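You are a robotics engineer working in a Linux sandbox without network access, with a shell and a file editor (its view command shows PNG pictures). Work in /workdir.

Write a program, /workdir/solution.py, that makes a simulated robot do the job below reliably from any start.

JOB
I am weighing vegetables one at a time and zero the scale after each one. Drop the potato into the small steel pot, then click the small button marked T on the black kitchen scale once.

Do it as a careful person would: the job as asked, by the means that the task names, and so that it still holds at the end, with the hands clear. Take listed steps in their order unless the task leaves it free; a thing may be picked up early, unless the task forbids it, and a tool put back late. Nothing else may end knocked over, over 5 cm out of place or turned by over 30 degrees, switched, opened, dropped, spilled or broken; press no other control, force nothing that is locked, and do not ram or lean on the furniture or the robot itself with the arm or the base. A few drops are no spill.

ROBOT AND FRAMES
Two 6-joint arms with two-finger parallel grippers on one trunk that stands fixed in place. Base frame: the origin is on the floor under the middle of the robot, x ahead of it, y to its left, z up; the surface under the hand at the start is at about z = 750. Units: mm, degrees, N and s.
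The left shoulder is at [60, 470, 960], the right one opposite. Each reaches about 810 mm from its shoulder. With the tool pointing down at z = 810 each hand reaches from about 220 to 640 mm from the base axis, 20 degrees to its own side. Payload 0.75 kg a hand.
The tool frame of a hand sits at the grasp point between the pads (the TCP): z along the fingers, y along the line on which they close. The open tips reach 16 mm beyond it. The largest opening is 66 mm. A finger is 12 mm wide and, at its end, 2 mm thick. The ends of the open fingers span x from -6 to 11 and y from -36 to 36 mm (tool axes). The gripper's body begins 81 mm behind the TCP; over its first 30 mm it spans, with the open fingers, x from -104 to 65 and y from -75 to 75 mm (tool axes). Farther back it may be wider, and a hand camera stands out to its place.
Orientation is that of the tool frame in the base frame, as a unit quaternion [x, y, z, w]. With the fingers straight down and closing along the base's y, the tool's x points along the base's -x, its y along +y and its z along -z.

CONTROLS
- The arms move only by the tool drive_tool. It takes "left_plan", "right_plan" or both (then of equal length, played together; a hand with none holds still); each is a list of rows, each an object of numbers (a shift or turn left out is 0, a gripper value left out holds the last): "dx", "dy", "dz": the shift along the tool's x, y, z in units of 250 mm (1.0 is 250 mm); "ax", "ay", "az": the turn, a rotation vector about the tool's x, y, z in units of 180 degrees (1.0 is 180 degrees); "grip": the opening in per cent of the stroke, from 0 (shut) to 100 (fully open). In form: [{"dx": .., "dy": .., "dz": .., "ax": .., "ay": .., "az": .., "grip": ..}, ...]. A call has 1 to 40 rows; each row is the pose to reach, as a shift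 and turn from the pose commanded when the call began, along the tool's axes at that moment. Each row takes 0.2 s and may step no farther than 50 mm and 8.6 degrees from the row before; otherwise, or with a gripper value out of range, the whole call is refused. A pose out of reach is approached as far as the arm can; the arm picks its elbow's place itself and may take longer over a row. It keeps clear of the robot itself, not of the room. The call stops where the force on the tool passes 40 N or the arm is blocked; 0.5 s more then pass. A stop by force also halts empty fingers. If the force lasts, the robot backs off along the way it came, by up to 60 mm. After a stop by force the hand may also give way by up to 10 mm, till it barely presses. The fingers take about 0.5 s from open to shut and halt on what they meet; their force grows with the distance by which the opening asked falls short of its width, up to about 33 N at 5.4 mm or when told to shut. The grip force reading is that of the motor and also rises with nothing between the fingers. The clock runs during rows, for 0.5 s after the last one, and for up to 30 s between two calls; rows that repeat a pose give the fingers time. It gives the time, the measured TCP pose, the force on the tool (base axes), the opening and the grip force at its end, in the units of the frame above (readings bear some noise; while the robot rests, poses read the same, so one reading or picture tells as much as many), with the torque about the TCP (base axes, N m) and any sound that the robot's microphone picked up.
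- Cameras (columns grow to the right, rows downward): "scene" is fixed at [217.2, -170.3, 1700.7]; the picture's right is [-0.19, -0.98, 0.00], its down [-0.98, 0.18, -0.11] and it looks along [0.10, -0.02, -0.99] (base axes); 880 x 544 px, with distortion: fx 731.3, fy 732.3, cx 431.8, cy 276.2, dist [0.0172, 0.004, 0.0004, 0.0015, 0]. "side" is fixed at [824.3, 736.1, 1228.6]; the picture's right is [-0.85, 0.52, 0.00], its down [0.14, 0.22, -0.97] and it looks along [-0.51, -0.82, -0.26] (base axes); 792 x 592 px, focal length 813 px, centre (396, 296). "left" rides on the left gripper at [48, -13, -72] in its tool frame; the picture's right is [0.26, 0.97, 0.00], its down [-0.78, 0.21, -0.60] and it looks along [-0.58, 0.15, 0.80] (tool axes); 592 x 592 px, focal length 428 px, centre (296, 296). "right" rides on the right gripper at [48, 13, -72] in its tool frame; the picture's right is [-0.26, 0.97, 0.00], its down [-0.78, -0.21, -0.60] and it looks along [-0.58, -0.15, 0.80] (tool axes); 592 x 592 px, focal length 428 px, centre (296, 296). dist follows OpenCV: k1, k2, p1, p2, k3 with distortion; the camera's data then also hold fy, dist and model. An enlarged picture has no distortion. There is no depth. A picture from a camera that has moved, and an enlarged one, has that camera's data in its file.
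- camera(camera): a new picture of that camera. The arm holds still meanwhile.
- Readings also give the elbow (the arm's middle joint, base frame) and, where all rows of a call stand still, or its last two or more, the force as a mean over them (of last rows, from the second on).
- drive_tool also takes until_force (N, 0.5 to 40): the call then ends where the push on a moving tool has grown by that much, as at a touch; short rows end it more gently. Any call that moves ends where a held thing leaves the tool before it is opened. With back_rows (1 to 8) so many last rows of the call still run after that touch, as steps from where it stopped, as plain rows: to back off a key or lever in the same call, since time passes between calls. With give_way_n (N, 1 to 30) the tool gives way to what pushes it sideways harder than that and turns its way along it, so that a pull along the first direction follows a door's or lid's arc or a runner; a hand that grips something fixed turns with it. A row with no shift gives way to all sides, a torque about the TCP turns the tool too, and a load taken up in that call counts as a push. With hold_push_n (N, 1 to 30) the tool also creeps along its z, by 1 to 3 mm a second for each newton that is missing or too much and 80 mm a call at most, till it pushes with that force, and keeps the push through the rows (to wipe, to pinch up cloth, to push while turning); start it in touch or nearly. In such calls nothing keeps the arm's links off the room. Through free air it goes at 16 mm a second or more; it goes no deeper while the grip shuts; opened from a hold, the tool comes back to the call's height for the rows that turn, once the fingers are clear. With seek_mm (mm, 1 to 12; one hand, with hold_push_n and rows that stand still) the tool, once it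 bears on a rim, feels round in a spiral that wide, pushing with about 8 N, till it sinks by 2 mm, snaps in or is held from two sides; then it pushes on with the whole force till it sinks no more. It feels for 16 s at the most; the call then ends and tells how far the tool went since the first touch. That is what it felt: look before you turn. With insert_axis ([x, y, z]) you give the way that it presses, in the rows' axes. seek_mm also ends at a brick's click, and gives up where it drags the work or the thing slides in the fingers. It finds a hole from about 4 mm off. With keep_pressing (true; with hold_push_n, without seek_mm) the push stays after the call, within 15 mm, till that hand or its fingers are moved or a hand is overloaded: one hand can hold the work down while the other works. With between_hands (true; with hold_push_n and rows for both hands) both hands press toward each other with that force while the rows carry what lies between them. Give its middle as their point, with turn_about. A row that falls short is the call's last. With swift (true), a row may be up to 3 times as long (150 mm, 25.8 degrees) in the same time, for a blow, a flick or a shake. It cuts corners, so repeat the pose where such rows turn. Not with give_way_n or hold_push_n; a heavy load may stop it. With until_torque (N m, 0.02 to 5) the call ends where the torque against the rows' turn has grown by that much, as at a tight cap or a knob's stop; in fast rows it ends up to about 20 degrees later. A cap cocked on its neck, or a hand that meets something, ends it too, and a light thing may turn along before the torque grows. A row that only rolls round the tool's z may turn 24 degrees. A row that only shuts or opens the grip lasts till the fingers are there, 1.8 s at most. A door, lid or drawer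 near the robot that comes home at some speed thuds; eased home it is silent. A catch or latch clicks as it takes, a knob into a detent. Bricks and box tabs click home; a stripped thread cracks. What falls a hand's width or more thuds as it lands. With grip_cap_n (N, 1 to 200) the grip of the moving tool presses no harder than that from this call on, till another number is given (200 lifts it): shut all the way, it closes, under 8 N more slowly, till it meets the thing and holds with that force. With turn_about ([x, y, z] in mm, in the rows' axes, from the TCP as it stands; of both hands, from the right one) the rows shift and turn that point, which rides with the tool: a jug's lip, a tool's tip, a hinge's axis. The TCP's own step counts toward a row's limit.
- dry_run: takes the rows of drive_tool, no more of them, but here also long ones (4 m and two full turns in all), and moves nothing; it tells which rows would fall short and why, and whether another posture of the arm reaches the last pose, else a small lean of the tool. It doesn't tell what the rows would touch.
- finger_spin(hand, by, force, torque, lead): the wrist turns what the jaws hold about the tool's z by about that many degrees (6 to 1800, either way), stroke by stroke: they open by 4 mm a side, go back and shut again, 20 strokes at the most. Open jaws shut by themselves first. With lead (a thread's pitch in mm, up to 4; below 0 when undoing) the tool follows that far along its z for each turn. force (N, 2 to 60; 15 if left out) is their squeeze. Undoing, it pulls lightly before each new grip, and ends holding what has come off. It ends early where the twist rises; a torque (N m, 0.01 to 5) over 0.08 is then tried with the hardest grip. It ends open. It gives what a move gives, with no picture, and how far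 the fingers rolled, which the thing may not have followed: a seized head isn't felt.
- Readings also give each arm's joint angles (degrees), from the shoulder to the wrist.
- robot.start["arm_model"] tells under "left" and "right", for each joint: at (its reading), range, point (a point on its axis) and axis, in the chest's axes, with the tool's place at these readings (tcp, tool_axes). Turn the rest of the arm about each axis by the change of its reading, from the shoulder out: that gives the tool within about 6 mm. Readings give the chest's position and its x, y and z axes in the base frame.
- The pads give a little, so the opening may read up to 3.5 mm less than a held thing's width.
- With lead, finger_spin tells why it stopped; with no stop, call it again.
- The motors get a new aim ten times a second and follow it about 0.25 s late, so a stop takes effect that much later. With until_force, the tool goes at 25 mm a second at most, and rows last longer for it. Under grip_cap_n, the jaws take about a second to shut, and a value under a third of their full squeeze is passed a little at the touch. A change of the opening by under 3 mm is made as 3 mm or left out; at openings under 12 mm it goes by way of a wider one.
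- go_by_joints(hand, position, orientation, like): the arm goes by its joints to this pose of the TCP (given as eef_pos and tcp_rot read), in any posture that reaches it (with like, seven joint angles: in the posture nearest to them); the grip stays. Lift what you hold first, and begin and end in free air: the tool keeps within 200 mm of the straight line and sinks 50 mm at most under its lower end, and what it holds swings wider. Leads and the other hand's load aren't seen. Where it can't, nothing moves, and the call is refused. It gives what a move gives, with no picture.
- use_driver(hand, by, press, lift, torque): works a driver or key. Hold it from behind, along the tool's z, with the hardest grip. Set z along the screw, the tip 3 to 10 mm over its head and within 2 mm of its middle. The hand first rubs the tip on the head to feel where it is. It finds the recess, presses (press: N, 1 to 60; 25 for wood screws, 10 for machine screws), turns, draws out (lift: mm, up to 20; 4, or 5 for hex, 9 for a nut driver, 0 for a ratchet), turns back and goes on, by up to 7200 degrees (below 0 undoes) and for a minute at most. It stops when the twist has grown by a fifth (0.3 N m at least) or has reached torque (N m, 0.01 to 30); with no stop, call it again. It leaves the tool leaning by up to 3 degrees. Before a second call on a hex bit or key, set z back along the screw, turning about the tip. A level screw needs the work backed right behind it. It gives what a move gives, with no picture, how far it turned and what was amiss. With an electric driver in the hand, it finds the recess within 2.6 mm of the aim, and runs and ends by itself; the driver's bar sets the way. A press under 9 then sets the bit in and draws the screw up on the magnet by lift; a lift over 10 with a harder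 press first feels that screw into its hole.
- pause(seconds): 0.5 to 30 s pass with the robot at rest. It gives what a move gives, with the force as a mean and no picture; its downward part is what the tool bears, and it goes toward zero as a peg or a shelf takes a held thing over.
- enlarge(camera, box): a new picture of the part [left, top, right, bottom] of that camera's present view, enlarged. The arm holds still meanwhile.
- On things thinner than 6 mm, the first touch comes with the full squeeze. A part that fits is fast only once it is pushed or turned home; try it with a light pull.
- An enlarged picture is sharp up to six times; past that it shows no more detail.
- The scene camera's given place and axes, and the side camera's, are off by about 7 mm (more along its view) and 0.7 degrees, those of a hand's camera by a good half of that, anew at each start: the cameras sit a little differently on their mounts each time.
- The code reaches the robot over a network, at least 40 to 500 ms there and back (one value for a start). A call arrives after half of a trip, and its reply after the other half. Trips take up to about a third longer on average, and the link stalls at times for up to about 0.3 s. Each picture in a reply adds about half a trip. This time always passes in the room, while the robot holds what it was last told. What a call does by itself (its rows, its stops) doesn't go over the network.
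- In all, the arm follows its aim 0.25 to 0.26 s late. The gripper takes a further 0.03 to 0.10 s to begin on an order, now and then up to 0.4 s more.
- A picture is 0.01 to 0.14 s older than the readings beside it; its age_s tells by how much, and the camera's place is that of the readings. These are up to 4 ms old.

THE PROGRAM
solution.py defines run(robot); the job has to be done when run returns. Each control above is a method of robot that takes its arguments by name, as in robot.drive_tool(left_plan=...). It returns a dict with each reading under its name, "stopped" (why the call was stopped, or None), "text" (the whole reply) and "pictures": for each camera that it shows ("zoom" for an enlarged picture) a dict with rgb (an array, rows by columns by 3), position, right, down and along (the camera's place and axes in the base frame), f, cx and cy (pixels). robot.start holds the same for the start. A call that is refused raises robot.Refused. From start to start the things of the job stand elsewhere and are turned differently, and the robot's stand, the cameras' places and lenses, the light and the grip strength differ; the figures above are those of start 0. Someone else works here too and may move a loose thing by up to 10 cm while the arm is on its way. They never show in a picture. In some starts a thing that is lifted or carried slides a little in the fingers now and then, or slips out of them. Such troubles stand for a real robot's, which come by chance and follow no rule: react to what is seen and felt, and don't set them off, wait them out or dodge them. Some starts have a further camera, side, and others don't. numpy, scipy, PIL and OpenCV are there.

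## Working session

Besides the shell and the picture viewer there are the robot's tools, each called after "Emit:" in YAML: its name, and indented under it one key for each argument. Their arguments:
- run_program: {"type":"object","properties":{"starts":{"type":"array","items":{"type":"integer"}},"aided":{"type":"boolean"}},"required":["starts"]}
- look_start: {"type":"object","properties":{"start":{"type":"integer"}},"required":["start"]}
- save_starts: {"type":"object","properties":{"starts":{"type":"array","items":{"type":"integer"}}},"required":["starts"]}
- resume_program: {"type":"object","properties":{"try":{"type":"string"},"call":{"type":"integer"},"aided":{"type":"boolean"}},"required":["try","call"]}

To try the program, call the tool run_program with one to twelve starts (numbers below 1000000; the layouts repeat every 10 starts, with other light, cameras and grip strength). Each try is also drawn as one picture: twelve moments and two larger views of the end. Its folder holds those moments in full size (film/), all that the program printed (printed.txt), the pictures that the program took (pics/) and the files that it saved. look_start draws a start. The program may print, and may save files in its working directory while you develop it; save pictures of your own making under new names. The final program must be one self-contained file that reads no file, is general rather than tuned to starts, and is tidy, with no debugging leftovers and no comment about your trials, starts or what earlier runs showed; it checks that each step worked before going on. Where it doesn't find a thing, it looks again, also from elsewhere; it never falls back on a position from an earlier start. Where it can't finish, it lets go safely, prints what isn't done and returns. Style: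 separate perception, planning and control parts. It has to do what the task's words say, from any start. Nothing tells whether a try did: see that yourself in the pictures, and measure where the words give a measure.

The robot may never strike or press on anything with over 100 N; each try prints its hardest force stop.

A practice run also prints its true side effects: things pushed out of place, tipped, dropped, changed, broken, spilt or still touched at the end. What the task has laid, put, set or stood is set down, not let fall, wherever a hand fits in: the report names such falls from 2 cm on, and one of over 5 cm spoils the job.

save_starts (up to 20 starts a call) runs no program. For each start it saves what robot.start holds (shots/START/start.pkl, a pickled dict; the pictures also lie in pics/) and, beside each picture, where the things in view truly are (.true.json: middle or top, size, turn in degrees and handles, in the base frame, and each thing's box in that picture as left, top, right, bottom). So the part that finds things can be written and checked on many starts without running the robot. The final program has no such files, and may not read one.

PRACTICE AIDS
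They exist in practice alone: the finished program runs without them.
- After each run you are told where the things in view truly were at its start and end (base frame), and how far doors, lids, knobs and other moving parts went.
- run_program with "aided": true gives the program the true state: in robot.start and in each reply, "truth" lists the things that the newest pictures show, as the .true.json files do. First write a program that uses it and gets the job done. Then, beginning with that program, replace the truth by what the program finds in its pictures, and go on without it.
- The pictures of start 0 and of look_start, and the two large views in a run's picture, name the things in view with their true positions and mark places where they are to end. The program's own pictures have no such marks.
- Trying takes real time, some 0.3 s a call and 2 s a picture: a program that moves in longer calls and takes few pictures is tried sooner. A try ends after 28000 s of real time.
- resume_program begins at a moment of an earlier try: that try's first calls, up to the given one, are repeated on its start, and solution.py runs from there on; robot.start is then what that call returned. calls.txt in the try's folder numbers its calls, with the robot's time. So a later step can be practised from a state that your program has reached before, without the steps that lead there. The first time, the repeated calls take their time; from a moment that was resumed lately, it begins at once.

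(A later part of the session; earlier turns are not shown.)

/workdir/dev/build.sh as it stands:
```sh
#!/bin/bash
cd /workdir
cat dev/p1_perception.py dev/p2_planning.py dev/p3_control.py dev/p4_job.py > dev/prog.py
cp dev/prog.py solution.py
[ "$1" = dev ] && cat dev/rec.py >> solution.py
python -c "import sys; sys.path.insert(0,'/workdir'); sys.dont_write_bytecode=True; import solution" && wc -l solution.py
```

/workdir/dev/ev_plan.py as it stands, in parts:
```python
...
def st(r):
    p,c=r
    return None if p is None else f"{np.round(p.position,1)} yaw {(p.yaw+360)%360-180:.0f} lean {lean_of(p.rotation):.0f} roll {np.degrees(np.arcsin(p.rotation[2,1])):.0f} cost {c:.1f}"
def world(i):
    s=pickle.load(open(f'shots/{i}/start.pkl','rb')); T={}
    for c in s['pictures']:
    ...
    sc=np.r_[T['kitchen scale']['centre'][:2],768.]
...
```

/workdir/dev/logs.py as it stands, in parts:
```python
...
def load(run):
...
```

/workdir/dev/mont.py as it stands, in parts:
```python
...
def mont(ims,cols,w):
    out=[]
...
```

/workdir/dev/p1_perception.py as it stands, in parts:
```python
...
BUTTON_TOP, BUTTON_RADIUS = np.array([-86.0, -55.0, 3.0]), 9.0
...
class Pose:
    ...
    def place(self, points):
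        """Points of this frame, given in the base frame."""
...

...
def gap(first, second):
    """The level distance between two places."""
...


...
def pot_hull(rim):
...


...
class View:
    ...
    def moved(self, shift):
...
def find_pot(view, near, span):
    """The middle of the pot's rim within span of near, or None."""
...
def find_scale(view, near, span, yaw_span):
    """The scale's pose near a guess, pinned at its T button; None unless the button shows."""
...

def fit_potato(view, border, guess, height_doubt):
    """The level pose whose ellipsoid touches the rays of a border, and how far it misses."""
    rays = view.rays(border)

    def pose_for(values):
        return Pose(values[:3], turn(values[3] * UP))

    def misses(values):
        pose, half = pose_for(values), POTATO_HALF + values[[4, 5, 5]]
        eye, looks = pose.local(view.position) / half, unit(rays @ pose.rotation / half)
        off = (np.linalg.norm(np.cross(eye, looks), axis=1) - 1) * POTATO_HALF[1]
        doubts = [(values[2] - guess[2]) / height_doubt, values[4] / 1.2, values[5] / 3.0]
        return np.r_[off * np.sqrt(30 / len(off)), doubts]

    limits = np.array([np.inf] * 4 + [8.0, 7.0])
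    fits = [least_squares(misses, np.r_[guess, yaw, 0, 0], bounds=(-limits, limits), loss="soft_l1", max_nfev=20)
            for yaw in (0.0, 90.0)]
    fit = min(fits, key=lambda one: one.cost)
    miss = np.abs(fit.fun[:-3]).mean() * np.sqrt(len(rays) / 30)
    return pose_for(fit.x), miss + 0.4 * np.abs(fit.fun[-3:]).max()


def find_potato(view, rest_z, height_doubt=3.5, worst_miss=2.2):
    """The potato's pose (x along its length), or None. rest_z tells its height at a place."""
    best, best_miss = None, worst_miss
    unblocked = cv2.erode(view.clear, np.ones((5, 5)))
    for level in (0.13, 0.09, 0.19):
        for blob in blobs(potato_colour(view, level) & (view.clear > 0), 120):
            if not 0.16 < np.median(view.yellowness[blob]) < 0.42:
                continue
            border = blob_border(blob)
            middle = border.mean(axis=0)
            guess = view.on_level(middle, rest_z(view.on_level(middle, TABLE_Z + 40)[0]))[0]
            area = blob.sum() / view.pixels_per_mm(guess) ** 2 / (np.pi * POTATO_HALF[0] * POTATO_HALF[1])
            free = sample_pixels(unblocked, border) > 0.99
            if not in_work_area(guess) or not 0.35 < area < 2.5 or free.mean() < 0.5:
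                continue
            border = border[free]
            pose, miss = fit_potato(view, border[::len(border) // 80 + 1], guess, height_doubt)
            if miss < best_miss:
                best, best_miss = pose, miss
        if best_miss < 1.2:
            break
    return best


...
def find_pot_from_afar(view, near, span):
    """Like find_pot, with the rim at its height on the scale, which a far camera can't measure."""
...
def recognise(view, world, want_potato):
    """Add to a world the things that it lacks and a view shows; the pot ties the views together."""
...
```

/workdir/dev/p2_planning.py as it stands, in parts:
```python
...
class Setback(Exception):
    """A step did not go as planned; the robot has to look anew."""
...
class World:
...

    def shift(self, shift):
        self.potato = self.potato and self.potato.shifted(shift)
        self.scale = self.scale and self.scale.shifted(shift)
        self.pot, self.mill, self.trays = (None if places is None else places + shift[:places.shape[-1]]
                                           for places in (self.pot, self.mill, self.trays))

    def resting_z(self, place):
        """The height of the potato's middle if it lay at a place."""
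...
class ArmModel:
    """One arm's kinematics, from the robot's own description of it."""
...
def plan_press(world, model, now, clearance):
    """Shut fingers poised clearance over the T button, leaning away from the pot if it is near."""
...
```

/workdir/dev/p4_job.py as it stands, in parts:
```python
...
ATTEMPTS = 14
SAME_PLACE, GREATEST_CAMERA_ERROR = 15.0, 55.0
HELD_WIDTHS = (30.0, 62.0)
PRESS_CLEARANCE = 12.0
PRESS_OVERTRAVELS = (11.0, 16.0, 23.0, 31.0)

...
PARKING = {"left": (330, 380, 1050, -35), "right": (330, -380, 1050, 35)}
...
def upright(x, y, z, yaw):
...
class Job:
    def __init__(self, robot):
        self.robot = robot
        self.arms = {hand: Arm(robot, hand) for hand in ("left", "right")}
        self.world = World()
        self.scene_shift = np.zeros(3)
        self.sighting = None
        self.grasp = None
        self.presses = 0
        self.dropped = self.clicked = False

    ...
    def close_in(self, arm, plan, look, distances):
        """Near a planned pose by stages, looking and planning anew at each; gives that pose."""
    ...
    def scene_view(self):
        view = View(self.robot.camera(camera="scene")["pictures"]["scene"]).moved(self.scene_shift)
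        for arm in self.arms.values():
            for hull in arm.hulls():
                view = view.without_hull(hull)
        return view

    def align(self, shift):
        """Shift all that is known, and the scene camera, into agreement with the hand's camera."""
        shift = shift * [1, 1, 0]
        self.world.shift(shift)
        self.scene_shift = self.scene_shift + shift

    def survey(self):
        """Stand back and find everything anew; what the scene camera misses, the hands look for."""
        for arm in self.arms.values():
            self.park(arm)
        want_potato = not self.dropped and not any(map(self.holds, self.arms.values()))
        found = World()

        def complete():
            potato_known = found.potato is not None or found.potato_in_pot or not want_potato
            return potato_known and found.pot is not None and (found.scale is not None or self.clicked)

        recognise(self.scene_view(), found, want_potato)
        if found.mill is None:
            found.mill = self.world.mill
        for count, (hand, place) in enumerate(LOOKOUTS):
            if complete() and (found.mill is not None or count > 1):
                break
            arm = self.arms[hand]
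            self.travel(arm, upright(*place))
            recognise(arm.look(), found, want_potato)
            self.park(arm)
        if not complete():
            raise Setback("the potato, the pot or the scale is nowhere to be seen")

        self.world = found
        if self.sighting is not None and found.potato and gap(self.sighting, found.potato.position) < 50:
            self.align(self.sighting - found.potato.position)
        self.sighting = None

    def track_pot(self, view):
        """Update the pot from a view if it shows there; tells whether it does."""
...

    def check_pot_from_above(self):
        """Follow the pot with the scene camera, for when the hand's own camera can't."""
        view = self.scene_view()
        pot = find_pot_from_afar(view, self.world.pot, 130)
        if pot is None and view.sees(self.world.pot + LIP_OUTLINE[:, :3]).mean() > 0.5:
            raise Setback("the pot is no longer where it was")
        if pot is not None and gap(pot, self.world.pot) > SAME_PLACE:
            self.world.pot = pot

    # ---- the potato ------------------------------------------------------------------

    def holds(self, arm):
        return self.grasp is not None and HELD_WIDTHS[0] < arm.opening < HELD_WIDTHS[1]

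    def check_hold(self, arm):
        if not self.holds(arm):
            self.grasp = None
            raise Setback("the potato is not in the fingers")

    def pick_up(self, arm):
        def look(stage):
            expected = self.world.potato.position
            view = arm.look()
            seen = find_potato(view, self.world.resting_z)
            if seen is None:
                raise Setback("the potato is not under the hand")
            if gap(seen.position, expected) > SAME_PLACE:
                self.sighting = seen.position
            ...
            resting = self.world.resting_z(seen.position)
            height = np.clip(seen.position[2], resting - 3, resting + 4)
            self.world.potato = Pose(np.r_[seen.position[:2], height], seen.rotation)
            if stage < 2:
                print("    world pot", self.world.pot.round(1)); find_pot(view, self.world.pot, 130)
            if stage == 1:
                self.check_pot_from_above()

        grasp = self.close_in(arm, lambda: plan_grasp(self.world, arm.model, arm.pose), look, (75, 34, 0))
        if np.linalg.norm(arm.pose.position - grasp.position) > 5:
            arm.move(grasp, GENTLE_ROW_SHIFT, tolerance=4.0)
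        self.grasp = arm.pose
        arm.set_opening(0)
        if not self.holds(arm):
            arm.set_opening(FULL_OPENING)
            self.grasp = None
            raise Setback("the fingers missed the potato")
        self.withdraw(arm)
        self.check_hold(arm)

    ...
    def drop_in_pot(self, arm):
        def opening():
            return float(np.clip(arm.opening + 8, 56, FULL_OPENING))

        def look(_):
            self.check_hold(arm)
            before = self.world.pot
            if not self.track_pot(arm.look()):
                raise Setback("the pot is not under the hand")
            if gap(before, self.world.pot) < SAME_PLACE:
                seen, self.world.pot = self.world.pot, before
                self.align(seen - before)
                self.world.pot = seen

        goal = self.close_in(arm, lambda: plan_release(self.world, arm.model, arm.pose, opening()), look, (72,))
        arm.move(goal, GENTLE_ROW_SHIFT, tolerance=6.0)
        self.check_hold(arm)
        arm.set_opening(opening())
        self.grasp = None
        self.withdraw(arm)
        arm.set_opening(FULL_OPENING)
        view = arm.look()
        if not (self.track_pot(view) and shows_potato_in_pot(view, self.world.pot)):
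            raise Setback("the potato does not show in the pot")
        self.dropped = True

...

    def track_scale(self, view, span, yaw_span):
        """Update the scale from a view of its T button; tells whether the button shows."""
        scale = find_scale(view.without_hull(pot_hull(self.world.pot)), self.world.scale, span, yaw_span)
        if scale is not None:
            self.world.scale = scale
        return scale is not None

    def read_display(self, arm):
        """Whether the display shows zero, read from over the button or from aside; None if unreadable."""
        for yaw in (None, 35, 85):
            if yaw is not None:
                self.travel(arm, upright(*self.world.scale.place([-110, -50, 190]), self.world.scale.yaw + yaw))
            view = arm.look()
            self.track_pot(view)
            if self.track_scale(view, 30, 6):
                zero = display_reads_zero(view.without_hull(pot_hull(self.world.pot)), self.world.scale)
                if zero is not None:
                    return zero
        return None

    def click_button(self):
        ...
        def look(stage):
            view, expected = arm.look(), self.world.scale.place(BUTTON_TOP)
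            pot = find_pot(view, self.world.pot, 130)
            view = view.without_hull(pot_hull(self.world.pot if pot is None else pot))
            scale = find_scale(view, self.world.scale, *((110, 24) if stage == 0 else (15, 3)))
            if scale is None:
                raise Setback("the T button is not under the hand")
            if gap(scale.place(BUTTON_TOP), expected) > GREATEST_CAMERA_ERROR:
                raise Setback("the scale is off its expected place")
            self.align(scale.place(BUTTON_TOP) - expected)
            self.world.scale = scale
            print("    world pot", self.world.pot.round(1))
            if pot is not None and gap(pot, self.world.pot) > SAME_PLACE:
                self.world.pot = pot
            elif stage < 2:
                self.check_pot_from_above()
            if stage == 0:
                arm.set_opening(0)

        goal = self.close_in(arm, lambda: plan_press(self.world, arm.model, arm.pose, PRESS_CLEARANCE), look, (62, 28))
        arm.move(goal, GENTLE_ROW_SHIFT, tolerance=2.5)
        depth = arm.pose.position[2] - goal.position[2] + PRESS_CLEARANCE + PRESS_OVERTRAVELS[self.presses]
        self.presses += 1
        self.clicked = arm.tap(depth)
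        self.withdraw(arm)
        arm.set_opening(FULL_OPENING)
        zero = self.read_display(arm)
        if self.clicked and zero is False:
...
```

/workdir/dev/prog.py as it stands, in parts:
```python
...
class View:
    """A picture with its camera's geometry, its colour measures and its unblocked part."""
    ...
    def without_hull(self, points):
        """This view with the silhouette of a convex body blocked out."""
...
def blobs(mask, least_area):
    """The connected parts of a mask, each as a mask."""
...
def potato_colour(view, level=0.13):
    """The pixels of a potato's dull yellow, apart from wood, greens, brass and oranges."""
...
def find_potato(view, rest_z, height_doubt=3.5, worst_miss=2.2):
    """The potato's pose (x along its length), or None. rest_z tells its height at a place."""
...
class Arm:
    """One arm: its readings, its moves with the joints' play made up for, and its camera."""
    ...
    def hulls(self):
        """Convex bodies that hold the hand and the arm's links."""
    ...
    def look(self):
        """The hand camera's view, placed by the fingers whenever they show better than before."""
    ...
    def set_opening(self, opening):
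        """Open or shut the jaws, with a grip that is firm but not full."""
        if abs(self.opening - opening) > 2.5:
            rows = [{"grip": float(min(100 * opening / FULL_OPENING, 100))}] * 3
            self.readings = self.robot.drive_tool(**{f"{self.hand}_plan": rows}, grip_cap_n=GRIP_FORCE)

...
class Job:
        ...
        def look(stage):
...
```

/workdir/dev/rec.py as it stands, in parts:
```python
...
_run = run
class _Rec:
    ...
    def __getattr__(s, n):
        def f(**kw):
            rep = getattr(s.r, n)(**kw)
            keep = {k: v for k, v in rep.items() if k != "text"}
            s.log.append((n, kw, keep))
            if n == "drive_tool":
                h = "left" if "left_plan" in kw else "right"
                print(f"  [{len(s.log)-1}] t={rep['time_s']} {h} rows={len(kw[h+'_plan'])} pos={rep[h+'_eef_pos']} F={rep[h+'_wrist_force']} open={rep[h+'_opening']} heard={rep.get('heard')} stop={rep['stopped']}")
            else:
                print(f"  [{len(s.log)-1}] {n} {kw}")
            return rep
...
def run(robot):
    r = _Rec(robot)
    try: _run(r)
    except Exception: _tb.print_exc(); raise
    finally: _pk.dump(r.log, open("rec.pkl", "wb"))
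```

```bash
cd /workdir; grep -v "plan_route\|^    err\|find_mill\|camera_shift\|shows_potato_in_pot: False\|find_scale_case" runs/007_start27/printed.txt | cut -c1-130 | sed 's/heard=None//;s/stop=None//' | head -190
```

```text
  [1] t=3.3 left rows=13 pos=[327.6, 382.0, 1051.7] F=[7.7, -4.3, 0.6] open=65.9  
  [2] t=6.1 right rows=10 pos=[328.7, -380.3, 1050.0] F=[12.8, 5.5, 6.0] open=65.9  
  [3] camera {'camera': 'scene'}
    find_pot: [437.5 -90.5 854. ] (0.1s)
    find_potato: [486.   78.9 772. ] yaw 28.2 (0.1s)
  [4] t=10.2 right rows=10 pos=[381.1, -171.8, 1058.9] F=[-13.6, -14.6, -8.4] open=65.9  
  [5] camera {'camera': 'right'}
    find_pot: [ 449.  -117.3  847. ] (0.1s)
  [6] t=13.6 right rows=10 pos=[328.7, -377.1, 1050.3] F=[12.4, 6.6, 3.8] open=65.9  
    plan_grasp: [489.2  80.6 774.3] yaw 28 lean 5 roll 0 cost 1.2 (0.0s)
    plan_grasp: None (0.9s)
    plan_grasp: [489.2  80.6 774.3] yaw 28 lean 5 roll 0 cost 1.2 (0.0s)
  [7] t=18.6 left rows=16 pos=[479.9, 74.2, 914.1] F=[-23.4, 24.3, -5.8] open=65.9  
  [8] camera {'camera': 'left'}
    find_potato: [487.2  61.5 772.2] yaw 27.3 (0.0s)
Looking again: the potato is off its expected place.
  [9] t=23.2 left rows=16 pos=[327.9, 381.6, 1051.9] F=[12.6, -5.2, 4.6] open=65.9  
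  [10] camera {'camera': 'scene'}
    find_pot: [437.5 -90.4 853.9] (0.1s)
    find_potato: [486.   78.8 772. ] yaw 28.3 (0.1s)
    plan_grasp: [490.4  63.3 774.3] yaw 29 lean 5 roll -2 cost 1.2 (0.0s)
    plan_grasp: [479.5  57.6 778.2] yaw -132 lean 35 roll 16 cost 16.4 (0.3s)
    plan_grasp: [490.4  63.3 774.3] yaw 29 lean 5 roll -2 cost 1.2 (0.0s)
  [11] t=28.9 left rows=17 pos=[476.5, 63.6, 912.3] F=[-23.2, 24.3, -5.7] open=65.9  
  [12] camera {'camera': 'left'}
    find_potato: [488.3  61.6 771.7] yaw 27.1 (0.0s)
    world pot [ 439.9 -107.4  848. ]
    find_pot: None (0.0s)
    plan_grasp: [491.5  63.4 774. ] yaw 27 lean 5 roll -2 cost 0.1 (0.0s)
  [13] t=32.0 left rows=8 pos=[485.7, 62.9, 847.8] F=[6.0, -7.1, 5.0] open=65.9  
  [14] camera {'camera': 'left'}
    find_potato: [487.4  60.2 771.4] yaw 28.3 (0.0s)
    world pot [ 439.  -108.8  848. ]
    find_pot: None (0.0s)
  [15] camera {'camera': 'scene'}
    find_pot: [ 438.9 -109.   853.4] (0.0s)
    plan_grasp: [490.6  62.  773.7] yaw 28 lean 5 roll -2 cost 0.1 (0.0s)
  [16] t=35.1 left rows=6 pos=[487.9, 61.1, 808.8] F=[4.6, -5.2, 5.5] open=65.9  
  [17] camera {'camera': 'left'}
    find_potato: [486.8  59.1 770.9] yaw 30.5 (0.0s)
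    plan_grasp: [489.9  61.1 773.2] yaw 31 lean 5 roll -3 cost 0.1 (0.0s)
  [18] t=37.4 left rows=5 pos=[490.6, 60.9, 773.4] F=[0.2, -1.9, 4.7] open=65.9  
  [19] camera {'camera': 'left'}
    find_potato: [486.4  58.8 770. ] yaw 33.2 (0.0s)
    plan_grasp: [489.3  60.9 772.2] yaw 33 lean 5 roll -3 cost 0.2 (0.0s)
  [20] t=40.1 left rows=3 pos=[489.9, 62.5, 769.4] F=[-3.1, 2.6, 3.9] open=48.1  
  [21] t=43.3 left rows=12 pos=[476.2, 62.5, 915.6] F=[-2.1, 3.0, -10.2] open=48.1  
    plan_set_down: [290.   35.  774.4] yaw 30 lean 5 roll -3 cost 24.5 (0.0s)
  [22] t=46.2 left rows=10 pos=[278.0, 35.0, 923.9] F=[10.5, -20.5, -0.5] open=48.1  
  [23] t=49.8 left rows=14 pos=[289.8, 33.2, 799.0] F=[1.7, -3.9, 3.9] open=48.1  
  [24] t=51.8 left rows=6 pos=[289.5, 35.9, 773.7] F=[-7.7, 14.9, 2.9] open=48.1  
  [25] t=53.4 left rows=3 pos=[290.3, 34.1, 773.5] F=[-5.0, 7.6, 3.6] open=65.9  
  [26] t=56.4 left rows=11 pos=[275.2, 33.8, 918.4] F=[-0.5, -0.9, -7.4] open=65.9  
  [27] t=60.4 left rows=16 pos=[329.2, 382.3, 1051.9] F=[-1.2, -1.0, -8.3] open=65.9  
  [28] camera {'camera': 'scene'}
    find_pot: [ 437.8 -110.5  854. ] (0.1s)
    find_potato: [282.8  33.9 772. ] yaw 30.9 (0.1s)
    plan_grasp: [286.   35.9 774. ] yaw 31 lean 0 roll 0 cost 1.2 (0.0s)
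    plan_grasp: [286.   35.9 774. ] yaw 31 lean 0 roll 0 cost 0.1 (0.0s)
    plan_grasp: [286.   35.9 774. ] yaw 31 lean 0 roll 0 cost 0.1 (0.0s)
  [29] t=66.3 right rows=19 pos=[288.9, 32.4, 914.3] F=[-11.3, -27.9, -4.0] open=65.9  
  [30] camera {'camera': 'right'}
    find_potato: [294.4  32.6 771.8] yaw 34.8 (0.0s)
    world pot [ 449.6 -111.6  848. ]
    find_pot: None (0.0s)
    plan_grasp: [297.6  34.8 773.8] yaw 35 lean 0 roll 0 cost 0.1 (0.0s)
  [31] t=69.4 right rows=8 pos=[296.9, 36.2, 848.5] F=[1.7, 4.3, 5.5] open=65.9  
  [32] camera {'camera': 'right'}
    find_potato: [289.1  33.6 772.1] yaw 36.1 (0.0s)
    world pot [ 444.3 -110.6  848. ]
    find_pot: None (0.0s)
  [33] camera {'camera': 'scene'}
    find_pot: [ 444.3 -110.8  853.8] (0.0s)
    plan_grasp: [292.2  35.8 774.1] yaw 36 lean 0 roll 0 cost 0.0 (0.0s)
  [34] t=72.6 right rows=6 pos=[293.0, 35.3, 807.5] F=[2.2, 4.6, 5.2] open=65.9  
  [35] camera {'camera': 'right'}
    find_potato: [285.6  35.5 771.5] yaw 38.0 (0.0s)
    plan_grasp: [288.6  37.9 773.5] yaw 38 lean 0 roll 0 cost 0.0 (0.1s)
  [36] t=75.1 right rows=5 pos=[288.8, 37.4, 773.9] F=[1.2, 2.2, 5.3] open=65.9  
  [37] camera {'camera': 'right'}
    find_potato: [283.1  37.7 770.6] yaw 40.3 (0.0s)
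    plan_grasp: [286.   40.2 772.6] yaw 40 lean 0 roll 0 cost 0.0 (0.0s)
  [38] t=77.7 right rows=3 pos=[288.4, 37.4, 773.4] F=[3.2, 3.7, 7.5] open=49.2  
  [39] t=80.7 right rows=11 pos=[288.5, 36.4, 909.5] F=[-0.7, -1.2, -10.2] open=49.2  
  [40] t=82.6 right rows=3 pos=[287.2, 37.8, 919.4] F=[9.1, 19.9, -3.4] open=48.8  
    plan_release: [ 441.3 -104.1  828. ] yaw 38 lean 0 roll 0 cost 1.5 (0.2s)
  [41] t=85.6 right rows=10 pos=[438.1, -104.6, 921.0] F=[-8.1, -7.1, -7.9] open=48.8  
  [42] camera {'camera': 'right'}
    find_pot: [ 446.8 -113.8  847.3] (0.0s)
    plan_release: [ 449.8 -111.5  827.3] yaw 38 lean 0 roll 0 cost 1.5 (0.2s)
  [43] t=87.7 right rows=3 pos=[450.7, -110.3, 930.8] F=[-19.5, -16.9, -5.1] open=48.8  
  [44] t=89.1 right rows=3 pos=[451.0, -112.4, 920.3] F=[2.9, 2.3, 5.1] open=48.8  
  [45] camera {'camera': 'right'}
    find_pot: [ 446.5 -114.1  845.2] (0.0s)
    plan_release: [ 449.5 -111.8  825.2] yaw 38 lean 0 roll 0 cost 1.5 (0.2s)
  [46] t=91.4 right rows=4 pos=[449.3, -112.3, 896.7] F=[3.6, 2.6, 5.1] open=48.8  
  [47] camera {'camera': 'right'}
    find_pot: [ 444.7 -113.   845.7] (0.0s)
    plan_release: [ 447.7 -110.7  825.7] yaw 38 lean 0 roll 0 cost 1.5 (0.2s)
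  [48] t=94.7 right rows=9 pos=[447.4, -110.5, 824.7] F=[3.4, 2.9, 4.9] open=48.8  
  [49] t=96.3 right rows=3 pos=[446.4, -110.3, 823.8] F=[-1.1, -2.2, 3.8] open=56.6  
  [50] t=98.7 right rows=8 pos=[446.8, -110.2, 915.9] F=[-0.9, -0.3, -9.0] open=56.6  
  [51] t=100.3 right rows=3 pos=[447.1, -110.3, 917.1] F=[-1.1, 0.4, -8.6] open=65.9  
  [52] camera {'camera': 'right'}
    find_pot: [ 446.9 -113.7  845.2] (0.0s)
    shows_potato_in_pot: True (0.0s)
    plan_press: [ 343.6 -165.   799.1] yaw 26 lean 5 roll 0 cost 0.9 (0.0s)
  [53] t=103.1 right rows=7 pos=[335.4, -171.7, 923.5] F=[13.1, 11.9, -0.3] open=65.9  
  [54] camera {'camera': 'right'}
    find_pot: [ 440.8 -102.4  849.3] (0.0s)
    find_scale: [ 424.8 -106.5  767.3] yaw 5.6 (0.2s)
    world pot [ 451.2 -116.7  845.2]
  [55] t=107.5 right rows=3 pos=[334.8, -172.0, 923.7] F=[6.2, 6.9, -4.8] open=0.0  
    plan_press: [ 347.5 -167.5  798.7] yaw 35 lean 5 roll -0 cost 0.7 (0.0s)
  [56] t=109.9 right rows=8 pos=[342.7, -169.6, 862.1] F=[-0.1, 2.1, 6.7] open=0.0  
  [57] camera {'camera': 'right'}
    find_pot: None (0.0s)
    find_scale: [ 419.5 -101.8  765.4] yaw 6.3 (0.1s)
    world pot [436.2 -98.8 849.3]
  [58] camera {'camera': 'scene'}
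    find_pot: None (0.0s)
Looking again: the pot is no longer where it was.
  [59] t=112.8 right rows=5 pos=[338.9, -172.8, 916.8] F=[0.3, 0.0, -9.9] open=0.0  
  [60] t=115.8 right rows=11 pos=[327.8, -379.4, 1050.7] F=[2.2, 1.9, -9.7] open=0.0  
  [61] t=117.8 right rows=3 pos=[328.2, -380.2, 1051.7] F=[4.3, 2.8, -6.8] open=65.9  
  [62] camera {'camera': 'scene'}
    find_pot: [ 445.7 -113.5  853.3] (0.1s)
    plan_press: [ 343.3 -164.3  799. ] yaw 26 lean 5 roll 0 cost 0.6 (0.0s)
  [63] t=121.9 right rows=11 pos=[334.9, -170.2, 917.7] F=[-9.5, -11.1, -1.0] open=65.9  
  [64] camera {'camera': 'right'}
    find_pot: [ 440.6 -101.8  849.2] (0.0s)
    find_scale: [ 425.  -106.   766.5] yaw 5.5 (0.2s)
    world pot [ 450.5 -116.5  848. ]
  [65] t=126.2 right rows=3 pos=[336.2, -168.4, 917.9] F=[-4.4, -6.7, 1.2] open=0.0  
    plan_press: [ 347.6 -166.8  797.9] yaw 35 lean 5 roll -0 cost 0.8 (0.1s)
  [66] t=128.4 right rows=7 pos=[341.8, -171.9, 860.1] F=[-0.3, 1.0, 6.1] open=0.0  
  [67] camera {'camera': 'right'}
    find_pot: None (0.0s)
    find_scale: [ 418.9 -101.8  765.9] yaw 6.4 (0.1s)
    world pot [435.5 -98.8 849.2]
  [68] camera {'camera': 'scene'}
    find_pot: None (0.0s)
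Looking again: the pot is no longer where it was.
  [69] t=131.6 right rows=6 pos=[337.4, -174.5, 916.6] F=[1.1, 0.2, -9.3] open=0.0  
  [70] t=134.7 right rows=11 pos=[327.5, -380.4, 1050.9] F=[1.2, 2.0, -9.4] open=0.0  
  [71] t=136.5 right rows=3 pos=[327.7, -381.1, 1052.6] F=[5.5, 3.3, -4.1] open=65.9  
  [72] camera {'camera': 'scene'}
    find_pot: [ 445.3 -113.7  853.4] (0.1s)
    plan_press: [ 342.9 -164.5  799. ] yaw 26 lean 5 roll 0 cost 0.6 (0.1s)
  [73] t=140.6 right rows=11 pos=[337.0, -170.2, 917.3] F=[-9.9, -12.1, 0.1] open=65.9  
  [74] camera {'camera': 'right'}
    find_pot: [ 440.2 -101.9  849.4] (0.0s)
    find_scale: [ 425.  -106.4  766.2] yaw 5.4 (0.2s)
    world pot [ 450.5 -116.6  848. ]
  [75] t=145.0 right rows=3 pos=[337.5, -168.6, 916.8] F=[-3.1, -5.2, 1.7] open=0.7  
    plan_press: [ 347.1 -167.2  798. ] yaw 35 lean 10 roll -1 cost 0.8 (0.0s)
  [76] t=146.7 right rows=4 pos=[326.9, -180.2, 918.8] F=[11.3, 12.6, -2.9] open=0.7  
  [77] camera {'camera': 'right'}
    find_pot: None (0.0s)
    find_scale: [ 424.6 -104.9  766.1] yaw 5.5 (0.2s)
    world pot [ 439.9 -100.6  849.4]
  [78] camera {'camera': 'scene'}
    find_pot: None (0.0s)
Looking again: the pot is no longer where it was.
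  [79] t=150.9 right rows=11 pos=[328.4, -380.4, 1050.4] F=[1.9, 2.6, -8.9] open=0.7  
  [80] t=152.7 right rows=3 pos=[327.8, -381.1, 1052.0] F=[1.8, 0.6, -8.0] open=65.9  
  [81] camera {'camera': 'scene'}
    find_pot: [ 450.  -115.3  853.2] (0.1s)
    plan_press: [ 347.6 -166.3  799. ] yaw 26 lean 5 roll 0 cost 0.6 (0.0s)
  [82] t=156.8 right rows=11 pos=[340.7, -172.9, 915.8] F=[-9.3, -11.3, -0.3] open=65.9  
  [83] camera {'camera': 'right'}
    find_pot: [ 439.8 -102.3  848.8] (0.0s)
    find_scale: [ 424.3 -106.4  766.2] yaw 5.6 (0.2s)
    world pot [ 449.9 -116.8  848. ]
  [84] t=161.1 right rows=3 pos=[341.5, -171.6, 916.0] F=[-3.9, -4.5, 1.8] open=0.0  
    plan_press: [ 346.6 -167.5  798.1] yaw 35 lean 10 roll -1 cost 0.8 (0.1s)
  [85] t=162.7 right rows=4 pos=[327.0, -179.4, 918.8] F=[12.8, 12.0, -0.1] open=0.0  
  [86] camera {'camera': 'right'}
    find_pot: None (0.0s)
    find_scale: [ 424.5 -104.7  766.1] yaw 5.5 (0.2s)
    world pot [ 439.9 -100.5  848.8]
  [87] camera {'camera': 'scene'}
    find_pot: None (0.0s)
Looking again: the pot is no longer where it was.
  [88] t=167.0 right rows=11 pos=[329.7, -381.0, 1051.3] F=[1.3, 2.0, -8.1] open=0.0  
  [89] t=168.8 right rows=3 pos=[330.0, -380.8, 1052.0] F=[3.4, 2.1, -6.7] open=65.9  
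  [90] camera {'camera': 'scene'}
    find_pot: [ 449.9 -115.1  853.5] (0.1s)
    plan_press: [ 347.4 -166.1  799.1] yaw 26 lean 5 roll 0 cost 0.7 (0.1s)
  [91] t=173.0 right rows=11 pos=[341.7, -172.6, 916.4] F=[-9.4, -11.5, -0.6] open=65.9  
```

```bash
cd /workdir; cat > dev/show.py <<'E'
import sys, pickle, numpy as np, cv2
sys.path.insert(0,'/workdir/dev'); sys.dont_write_bytecode=True
from mont import mont
ims=[]
for a in sys.argv[1:]:
    if a.startswith('runs'): log=pickle.load(open(a+'/rec.pkl','rb')); continue
    im=np.ascontiguousarray(list(log[int(a)][2]['pictures'].values())[0]['rgb']).copy()
    cv2.putText(im,a,(10,40),0,1.2,(0,255,0),2); ims.append(im)
cv2.imwrite('/workdir/dev/v.png',mont(ims,min(len(ims),3),440)[...,::-1])
E
python dev/show.py runs/007_start25 64 69 runs/007_start24 60 65
```

```text
(no output)
```

View /workdir/dev/v.png

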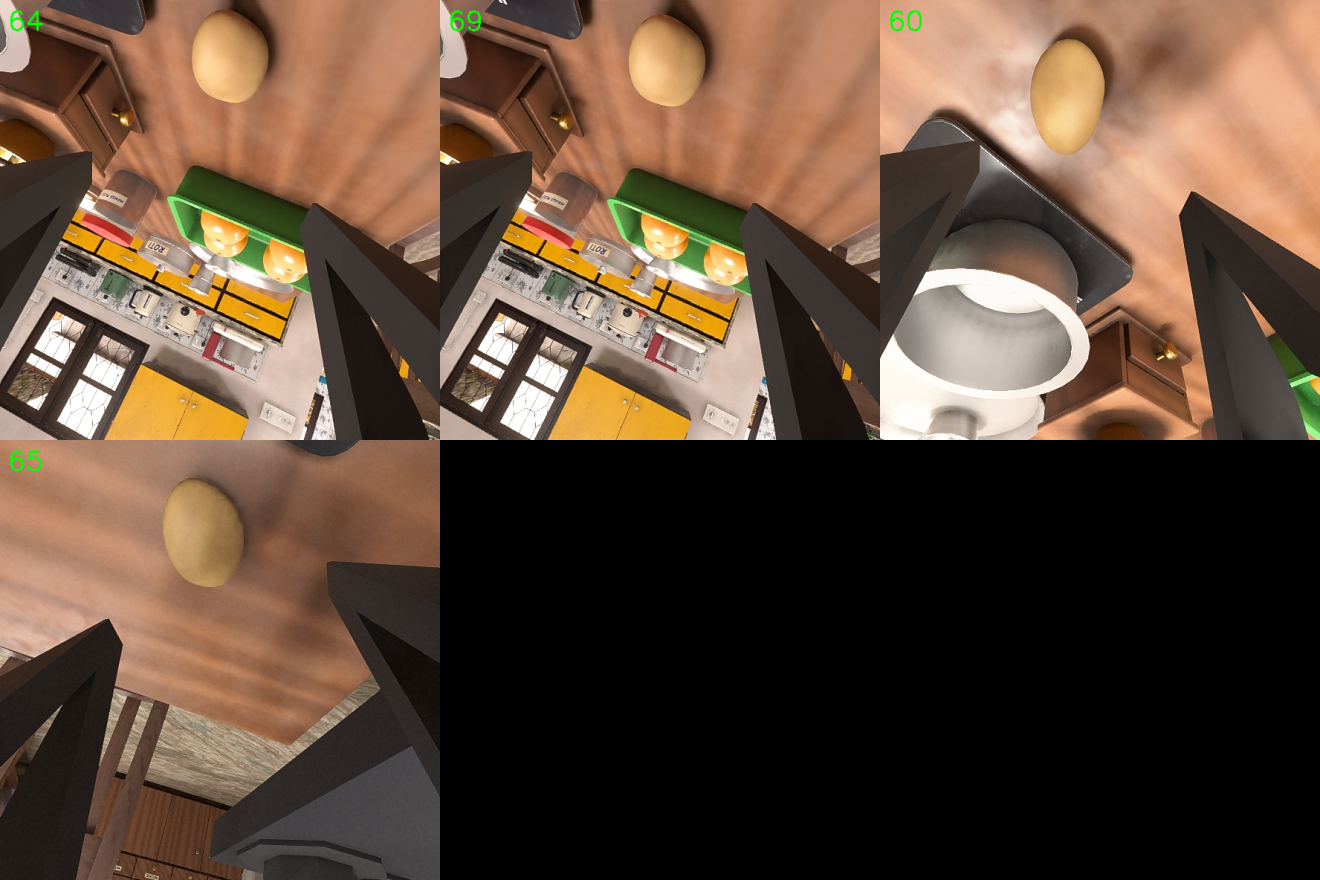

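```bash
cd /workdir; cat > dev/hv.py <<'E'
import sys, pickle, numpy as np, cv2
sys.path.insert(0,'/workdir/dev'); sys.dont_write_bytecode=True
from prog import *
import prog
from mont import mont
np.set_printoptions(precision=1,suppress=True,linewidth=200)
def replay(run):
    """yield (k, hand, view, pose) with Arm.look's logic"""
    log=pickle.load(open(f'/workdir/{run}/rec.pkl','rb'))
    class R:
        start=log[0][2]
        def camera(s,camera): return s.rep
    r=R(); arms={h:Arm(r,h) for h in ('left','right')}
    for k,(n,kw,rep) in enumerate(log):
        if n=='drive_tool': arms['left' if 'left_plan' in kw else 'right'].readings=rep
        if n=='camera':
            r.rep=rep; h=kw['camera']
            if h in arms: yield k,h,arms[h].look(),arms[h]
            else:
                v=View(rep['pictures'][h])
                for a in arms.values():
                    for hull in a.hulls(): v=v.without_hull(hull)
                yield k,h,v,arms
E
cat > dev/t.py <<'E'
from hv import *
f=prog.fit_potato
def g(*a):
    r=f(*a); print('   fit',r[0].position,round(r[0].yaw),round(r[1],2)); return r
prog.fit_potato=g
for k,h,v,a in replay('runs/007_start25'):
    if h=='left' and k<20:
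        print(k, a.camera_shift, [ (b.sum(), np.median(v.yellowness[b]).round(2)) for b in blobs(potato_colour(v)&(v.clear>0),120)])
        print(find_potato(v,lambda p:772.))
E
python dev/t.py
```

```text
5 [6.6 4.4 7.1] [(np.int64(9758), np.float32(0.21)), (np.int64(512), np.float32(0.45)), (np.int64(1383), np.float32(0.31)), (np.int64(1475), np.float32(0.32)), (np.int64(470), np.float32(0.2)), (np.int64(1023), np.float32(0.56))]
   fit [567.4   0.4 770.6] 18 2.64
   fit [567.3   0.6 770.6] 19 2.54
   fit [569.9  -0.7 770.3] 38 3.23
None
10 [6.9 4.4 7.5] [(np.int64(9907), np.float32(0.21)), (np.int64(515), np.float32(0.45)), (np.int64(1389), np.float32(0.32)), (np.int64(1440), np.float32(0.33)), (np.int64(423), np.float32(0.2)), (np.int64(789), np.float32(0.56))]
   fit [566.9   0.4 770.6] 19 2.68
   fit [566.7   0.5 770.6] -162 2.59
   fit [568.7  -0.4 770.4] 36 3.39
None
15 [6.9 4.4 7.5] [(np.int64(9895), np.float32(0.22)), (np.int64(524), np.float32(0.46)), (np.int64(1354), np.float32(0.37)), (np.int64(1415), np.float32(0.36)), (np.int64(320), np.float32(0.17)), (np.int64(208), np.float32(0.17)), (np.int64(916), np.float32(0.56))]
   fit [566.5   0.7 770.6] 19 2.65
   fit [566.2   0.9 770.6] -166 2.62
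   fit [568.5  -0.2 770.3] 34 3.21
None
```

```bash
cd /workdir; cat > dev/t.py <<'E'
from hv import *
ls=prog.least_squares
def g(*a,**k):
    r=ls(*a,**k)
    if len(r.x)==6: print('     ',r.x, np.abs(r.fun[:-3]).mean()*np.sqrt((len(r.fun)-3)/30), r.fun[-3:], r.nfev)
    return r
prog.least_squares=g
for k,h,v,a in replay('runs/007_start25'):
    if h=='left' and k<6:
        for hd in (3.5,8,15): print(hd, find_potato(v,lambda p:772.,hd,3))
E
python dev/t.py | cut -c1-150
```

```text
      [567.4   0.4 770.6  18.4  -6.5   3.2] 0.4817474556022878 [-0.4 -5.4  1.1] 10
      [567.4   0.4 770.6  18.4  -6.5   3.2] 0.48174702000574443 [-0.4 -5.4  1.1] 12
      [567.3   0.6 770.6  18.6  -6.2   3.5] 0.4728842926957472 [-0.4 -5.2  1.2] 13
      [ 573.5   -1.9  764.2 1023.8   -8.     6. ] 0.5513699613360509 [-2.2 -6.7  2. ] 20
      [569.9  -0.7 770.3  37.8  -7.5   1. ] 0.7437773761241937 [-0.5 -6.2  0.3] 8
      [569.9  -0.7 770.3  37.8  -7.5   1. ] 0.743776933791729 [-0.5 -6.2  0.3] 13
3.5 Pose(position=array([567.3,   0.6, 770.6]), rotation=array([[ 0.9, -0.3,  0. ],
       [ 0.3,  0.9,  0. ],
       [ 0. ,  0. ,  1. ]]))
      [577.1  -3.2 761.4  18.3  -4.8   4.6] 0.4829426952666566 [-1.3 -4.   1.5] 11
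      [577.1  -3.2 761.4  18.3  -4.8   4.6] 0.48294275088842625 [-1.3 -4.   1.5] 12
      [576.7  -2.9 761.6  18.4  -4.6   5. ] 0.4740525830511638 [-1.3 -3.8  1.7] 12
      [576.7  -2.9 761.6  18.4  -4.6   5. ] 0.4740531670720357 [-1.3 -3.8  1.7] 12
      [582.5  -5.4 758.4  37.7  -5.4   2.7] 0.7453877245975349 [-1.7 -4.5  0.9] 10
      [582.5  -5.4 758.4  37.7  -5.4   2.7] 0.7453877384732912 [-1.7 -4.5  0.9] 13
8 Pose(position=array([576.7,  -2.9, 761.6]), rotation=array([[ 0.9, -0.3,  0. ],
       [ 0.3,  0.9,  0. ],
       [ 0. ,  0. ,  1. ]]))
      [593.3  -9.2 745.9  18.5  -2.1   7. ] 0.48516857828744636 [-1.7 -1.7  2.3] 15
      [593.3  -9.2 745.9  18.5  -2.1   7. ] 0.48517023889709354 [-1.7 -1.7  2.3] 12
      [590.4  -8.  748.6  18.7  -2.2   7. ] 0.4757999228034089 [-1.6 -1.8  2.3] 13
      [590.4  -8.  748.6  18.7  -2.2   7. ] 0.475800464697239 [-1.6 -1.8  2.3] 11
      [608.2 -15.  734.2  38.   -1.3   6.1] 0.743347402829492 [-2.5 -1.1  2. ] 10
      [608.2 -15.  734.2  38.   -1.3   6.1] 0.7433470889210936 [-2.5 -1.1  2. ] 11
15 Pose(position=array([590.4,  -8. , 748.6]), rotation=array([[ 0.9, -0.3,  0. ],
       [ 0.3,  0.9,  0. ],
       [ 0. ,  0. ,  1. ]]))
```

```bash
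cd /workdir; python - <<'E'
p='dev/p1_perception.py'; s=open(p).read()
s=s.replace("values[4] / 1.2, values[5] / 3.0]","values[4] / 2.5, values[5] / 3.0]")
s=s.replace("def find_potato(view, rest_z, height_doubt=3.5, worst_miss=2.2):","def find_potato(view, rest_z):").replace("best, best_miss = None, worst_miss","best, best_miss = None, 2.4")
s=s.replace("def fit_potato(view, border, guess, height_doubt):","def fit_potato(view, border, guess):").replace("(values[2] - guess[2]) / height_doubt","(values[2] - guess[2]) / 3.5").replace("border[::len(border) // 80 + 1], guess, height_doubt)","border[::len(border) // 80 + 1], guess)")
open(p,'w').write(s)

p='dev/p4_job.py'; s=open(p).read()
s=s.replace("PRESS_OVERTRAVELS = (11.0, 16.0, 23.0, 31.0)","PRESS_OVERTRAVELS = (7.0, 12.0, 17.0, 24.0)")
s=s.replace("SAME_PLACE, GREATEST_CAMERA_ERROR = 15.0, 55.0","SAME_PLACE = 15.0")
s=s.replace('''        self.scene_shift = np.zeros(3)
        self.sighting = None
''','''        self.pot_from_above = None
        self.sighting, self.leeway = None, SAME_PLACE
''')
s=s.replace('''["pictures"]["scene"]).moved(self.scene_shift)''','''["pictures"]["scene"])''')
a=s.index('    def align('); b=s.index('    def survey(')
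s=s[:a]+s[b:]
s=s.replace('''        recognise(self.scene_view(), found, want_potato)
''','''        recognise(self.scene_view(), found, want_potato)
        self.pot_from_above = found.pot
''')
s=s.replace("            self.align(self.sighting - found.potato.position)","            self.world.shift(self.sighting - found.potato.position)")
a=s.index('    def check_pot_from_above('); b=s.index('    # ---- the potato')
s=s[:a]+'''    def check_pot_from_above(self):
        """Watch the pot with the scene camera, for when the hand's own camera can't see it."""
        if self.pot_from_above is not None:
            pot = find_pot_from_afar(self.scene_view(), self.pot_from_above, 130)
            if pot is not None and gap(pot, self.pot_from_above) > SAME_PLACE:
                raise Setback("the pot has been moved")

'''+s[b:]
a=s.index('    def pick_up('); b=s.index('        grasp = self.close_in(')
s=s[:a]+'''    def track_potato(self, view, leeway):
        """Update the potato from a view. A small offset is the cameras' error and shifts everything;
        a large one may be the potato's own move, which only a new survey can tell."""
        seen = find_potato(view, self.world.resting_z)
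        if seen is None:
            raise Setback("the potato is not under the hand")
        if gap(seen.position, self.world.potato.position) > leeway:
            self.sighting, self.leeway = seen.position, self.leeway + 10
            raise Setback("the potato is off its expected place")
        self.world.shift(seen.position - self.world.potato.position)
        resting = self.world.resting_z(seen.position)
        height = np.clip(seen.position[2], resting - 3, resting + 4)
        self.world.potato = Pose(np.r_[seen.position[:2], height], seen.rotation)

    def pick_up(self, arm):
        def look(stage):
            view = arm.look()
            self.track_potato(view, self.leeway if stage == 0 else SAME_PLACE)
            if stage < 3 and not self.track_pot(view):
                self.check_pot_from_above()

'''+s[b:]
s=s.replace('''        self.grasp = arm.pose
        arm.set_opening(0)
''','''        self.grasp, self.leeway = arm.pose, SAME_PLACE
        arm.set_opening(0)
''')
s=s.replace('''            before = self.world.pot
            if not self.track_pot(arm.look()):
                raise Setback("the pot is not under the hand")
            if gap(before, self.world.pot) < SAME_PLACE:
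                seen, self.world.pot = self.world.pot, before
                self.align(seen - before)
                self.world.pot = seen
''','''            if not self.track_pot(arm.look()):
                raise Setback("the pot is not under the hand")
''')
a=s.index('    def track_scale('); b=s.index('    def read_display(')
s=s[:a]+'''    def track_scale(self, view, span, yaw_span):
        """Update the scale and the pot from a view; tells whether each of them shows."""
        pot = find_pot(view, self.world.pot, 130)
        view = view.without_hull(pot_hull(self.world.pot if pot is None else pot))
        scale = find_scale(view, self.world.scale, span, yaw_span)
        if scale is not None:
            self.world.shift(scale.place(BUTTON_TOP) - self.world.scale.place(BUTTON_TOP))
            self.world.scale = scale
        if pot is not None:
            self.world.pot = pot
        return scale is not None, pot is not None

'''+s[b:]
s=s.replace('''            self.track_pot(view)
            if self.track_scale(view, 30, 6):
''','''            if self.track_scale(view, 30, 6)[0]:
''')
a=s.index('            view, expected = arm.look(), self.world.scale'); b=s.index('        goal = self.close_in(arm, lambda: plan_press')
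s=s[:a]+'''            button_shows, pot_shows = self.track_scale(arm.look(), *((110, 24) if stage == 0 else (15, 3)))
            if not button_shows:
                raise Setback("the T button is not under the hand")
            if not pot_shows:
                self.check_pot_from_above()
            if stage == 1:
                arm.set_opening(0)

'''+s[b:]
open(p,'w').write(s)
p='dev/p2_planning.py'; s=open(p).read()
s=s.replace('''    def shift(self, shift):
''','''    def shift(self, shift):
        """Move everything sideways, as when one camera's findings are matched to another's."""
        shift = shift * [1, 1, 0]
''')
open(p,'w').write(s)
p='dev/rec.py'; s=open(p).read()
s=s.replace('''    try: _run(r)
    except Exception: _tb.print_exc(); raise
    finally: _pk.dump(r.log, open("rec.pkl", "wb"))''','''    import builtins, io, contextlib
    buf = io.StringIO()
    try:
        with contextlib.redirect_stdout(buf): _run(r)
    except Exception: _tb.print_exc(); raise
    finally:
        _pk.dump(r.log, open("rec.pkl", "wb")); open("log.txt", "w").write(buf.getvalue())
        print("\\n".join(l[:150] for l in buf.getvalue().splitlines() if not l.startswith(" ") or "stop=st" in l))''')
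open(p,'w').write(s)
E
dev/build.sh dev; python dev/ev_scene.py $(seq 0 19) | sed 's/array//g;s/np.float64//g' | sed 's/pot .*potato/ potato/'; cat > dev/t.py <<'E'
import sys; sys.path.insert(0,'dev'); sys.dont_write_bytecode=True
from ev_plan import *
for i in (1,5):
  s,w=world(i); M=ArmModel(s,'right'); p0=w.pot.copy(); b=w.scale.place(BUTTON_TOP)
  for d in (100,85,75,70,65):
    for a in (-10,15,30,50,75):
      w.pot=np.r_[b[:2]+d*np.array([np.cos(np.radians(a)),np.sin(np.radians(a))]),848]
      print(i,d,a,'moved %.0f'%gap(w.pot,p0),st(plan_press(w,M,upright(*PARKING['right']),12)))
E
python dev/t.py
```

```text
1408 solution.py
0  potato (([ 14.7, -10.1,  -0. ]), 15) mill [-2.1 -3.9] t 0.1 0.5
1  potato (([-23.5,  21.7,  -0. ]), 18) mill [-30.2  23.4] t 0.1 0.5
2  potato (([-4.8, -0.5, -0.1]), 18) mill [-0.9  2.6] t 0.1 0.5
3  potato (([ -5.3, -12.1,  -0.1]), 18) mill [ 3.1 -8. ] t 0.1 0.5
4  potato (([15.5,  6.4, -0. ]), 15) mill None t 0.1 0.5
5  potato (([-4.3,  8.1, -0. ]), 14) mill [-3.1  5.8] t 0.1 0.5
6  potato (([13.4,  7.4,  0. ]), 20) mill [14.5  7.3] t 0.1 0.5
7  potato (([17.6, 11.9,  0.1]), 22) mill [23.1  9. ] t 0.1 0.6
8  potato (([-10.7,  16.7,   0. ]), 23) mill [-11.8  19.1] t 0.1 0.5
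9  potato (([-11.7,   9. ,   0. ]), 19) mill [-12.4  10. ] t 0.1 0.5
10  potato (([-9.1, -1.7, -0.1]), 14) mill [-12.2  -1.4] t 0.1 0.5
11  potato (([7.1, 8.3, 0.1]), 21) mill [13.9  3.9] t 0.1 0.5
12  potato (([-8.1,  7. , -0. ]), 15) mill [-7.7  8.9] t 0.1 0.5
13  potato (([ -3.4, -17.7,  -0. ]), 21) mill [  0.7 -12.7] t 0.1 0.5
14  potato None mill [ 12.  -11.7] t 0.1 0.5
15  potato (([ 2.5,  5.1, -0.1]), 18) mill [5.2 9.2] t 0.1 0.5
16  potato (([-3. , -9.5, -0.1]), 13) mill None t 0.1 0.5
17  potato (([-2.4,  8.3,  0. ]), 25) mill [2.7 6.4] t 0.1 0.5
18  potato (([ -5.4, -10.5,  -0. ]), 20) mill [-2.7 -8. ] t 0.1 0.5
19  potato (([-7.8,  9.1, -0. ]), 20) mill [-9.   0.5] t 0.1 0.5
1 100 -10 moved 73 [ 286.  -162.   800.3] yaw -5 lean 25 roll -15 cost 5.4
1 100 15 moved 30 [ 285.9 -165.7  800.5] yaw 13 lean 20 roll 5 cost 7.2
1 100 30 moved 18 [ 288.6 -169.   799.7] yaw 34 lean 35 roll 26 cost 6.8
1 100 50 moved 45 [ 286.7 -166.5  800.6] yaw 58 lean 30 roll 14 cost 4.9
1 100 75 moved 89 [ 285.6 -164.9  800.7] yaw 72 lean 25 roll 7 cost 4.1
1 85 -10 moved 73 None
1 85 15 moved 40 None
1 85 30 moved 33 None
1 85 50 moved 50 [ 286.8 -167.9  800.5] yaw 55 lean 35 roll 16 cost 12.5
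1 85 75 moved 86 [ 285.7 -167.6  800.7] yaw 68 lean 35 roll 10 cost 8.6
1 75 -10 moved 74 None
1 75 15 moved 48 None
1 75 30 moved 43 None
1 75 50 moved 56 None
1 75 75 moved 86 [ 281.1 -174.3  798.1] yaw 173 lean 50 roll -40 cost 20.7
1 70 -10 moved 76 None
1 70 15 moved 52 None
1 70 30 moved 48 None
1 70 50 moved 59 None
1 70 75 moved 87 None
1 65 -10 moved 77 None
1 65 15 moved 56 None
1 65 30 moved 53 None
1 65 50 moved 62 None
1 65 75 moved 88 None
5 100 -10 moved 73 [ 384.4 -214.5  800.8] yaw -9 lean 25 roll -2 cost 3.4
5 100 15 moved 30 [ 384.1 -213.4  800.7] yaw 18 lean 25 roll -7 cost 3.5
5 100 30 moved 18 [ 382.8 -213.4  800.8] yaw 20 lean 30 roll -8 cost 4.0
5 100 50 moved 45 [ 386.2 -217.2  800.6] yaw 43 lean 30 roll 14 cost 4.0
5 100 75 moved 89 [ 384.1 -214.7  800.8] yaw 75 lean 25 roll -0 cost 3.4
5 85 -10 moved 73 [ 380.3 -213.4  800.6] yaw -7 lean 40 roll -4 cost 7.2
5 85 15 moved 40 [ 379.9 -213.3  800.5] yaw 25 lean 40 roll -12 cost 7.4
5 85 30 moved 33 [ 379.9 -213.3  800.5] yaw 25 lean 40 roll -12 cost 8.8
5 85 50 moved 50 [ 384.1 -219.2  800.5] yaw 58 lean 40 roll 8 cost 8.6
5 85 75 moved 86 [ 383.  -218.8  800.6] yaw 75 lean 40 roll -0 cost 7.1
5 75 -10 moved 74 [ 377.5 -212.6  799.7] yaw -3 lean 50 roll -6 cost 15.1
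5 75 15 moved 48 None
5 75 30 moved 43 None
5 75 50 moved 56 None
5 75 75 moved 86 [ 385.9 -222.   799.6] yaw 57 lean 50 roll 17 cost 15.6
5 70 -10 moved 76 None
5 70 15 moved 52 None
5 70 30 moved 48 None
5 70 50 moved 59 None
5 70 75 moved 87 None
5 65 -10 moved 77 None
5 65 15 moved 56 None
5 65 30 moved 53 None
5 65 50 moved 62 None
5 65 75 moved 88 None
```

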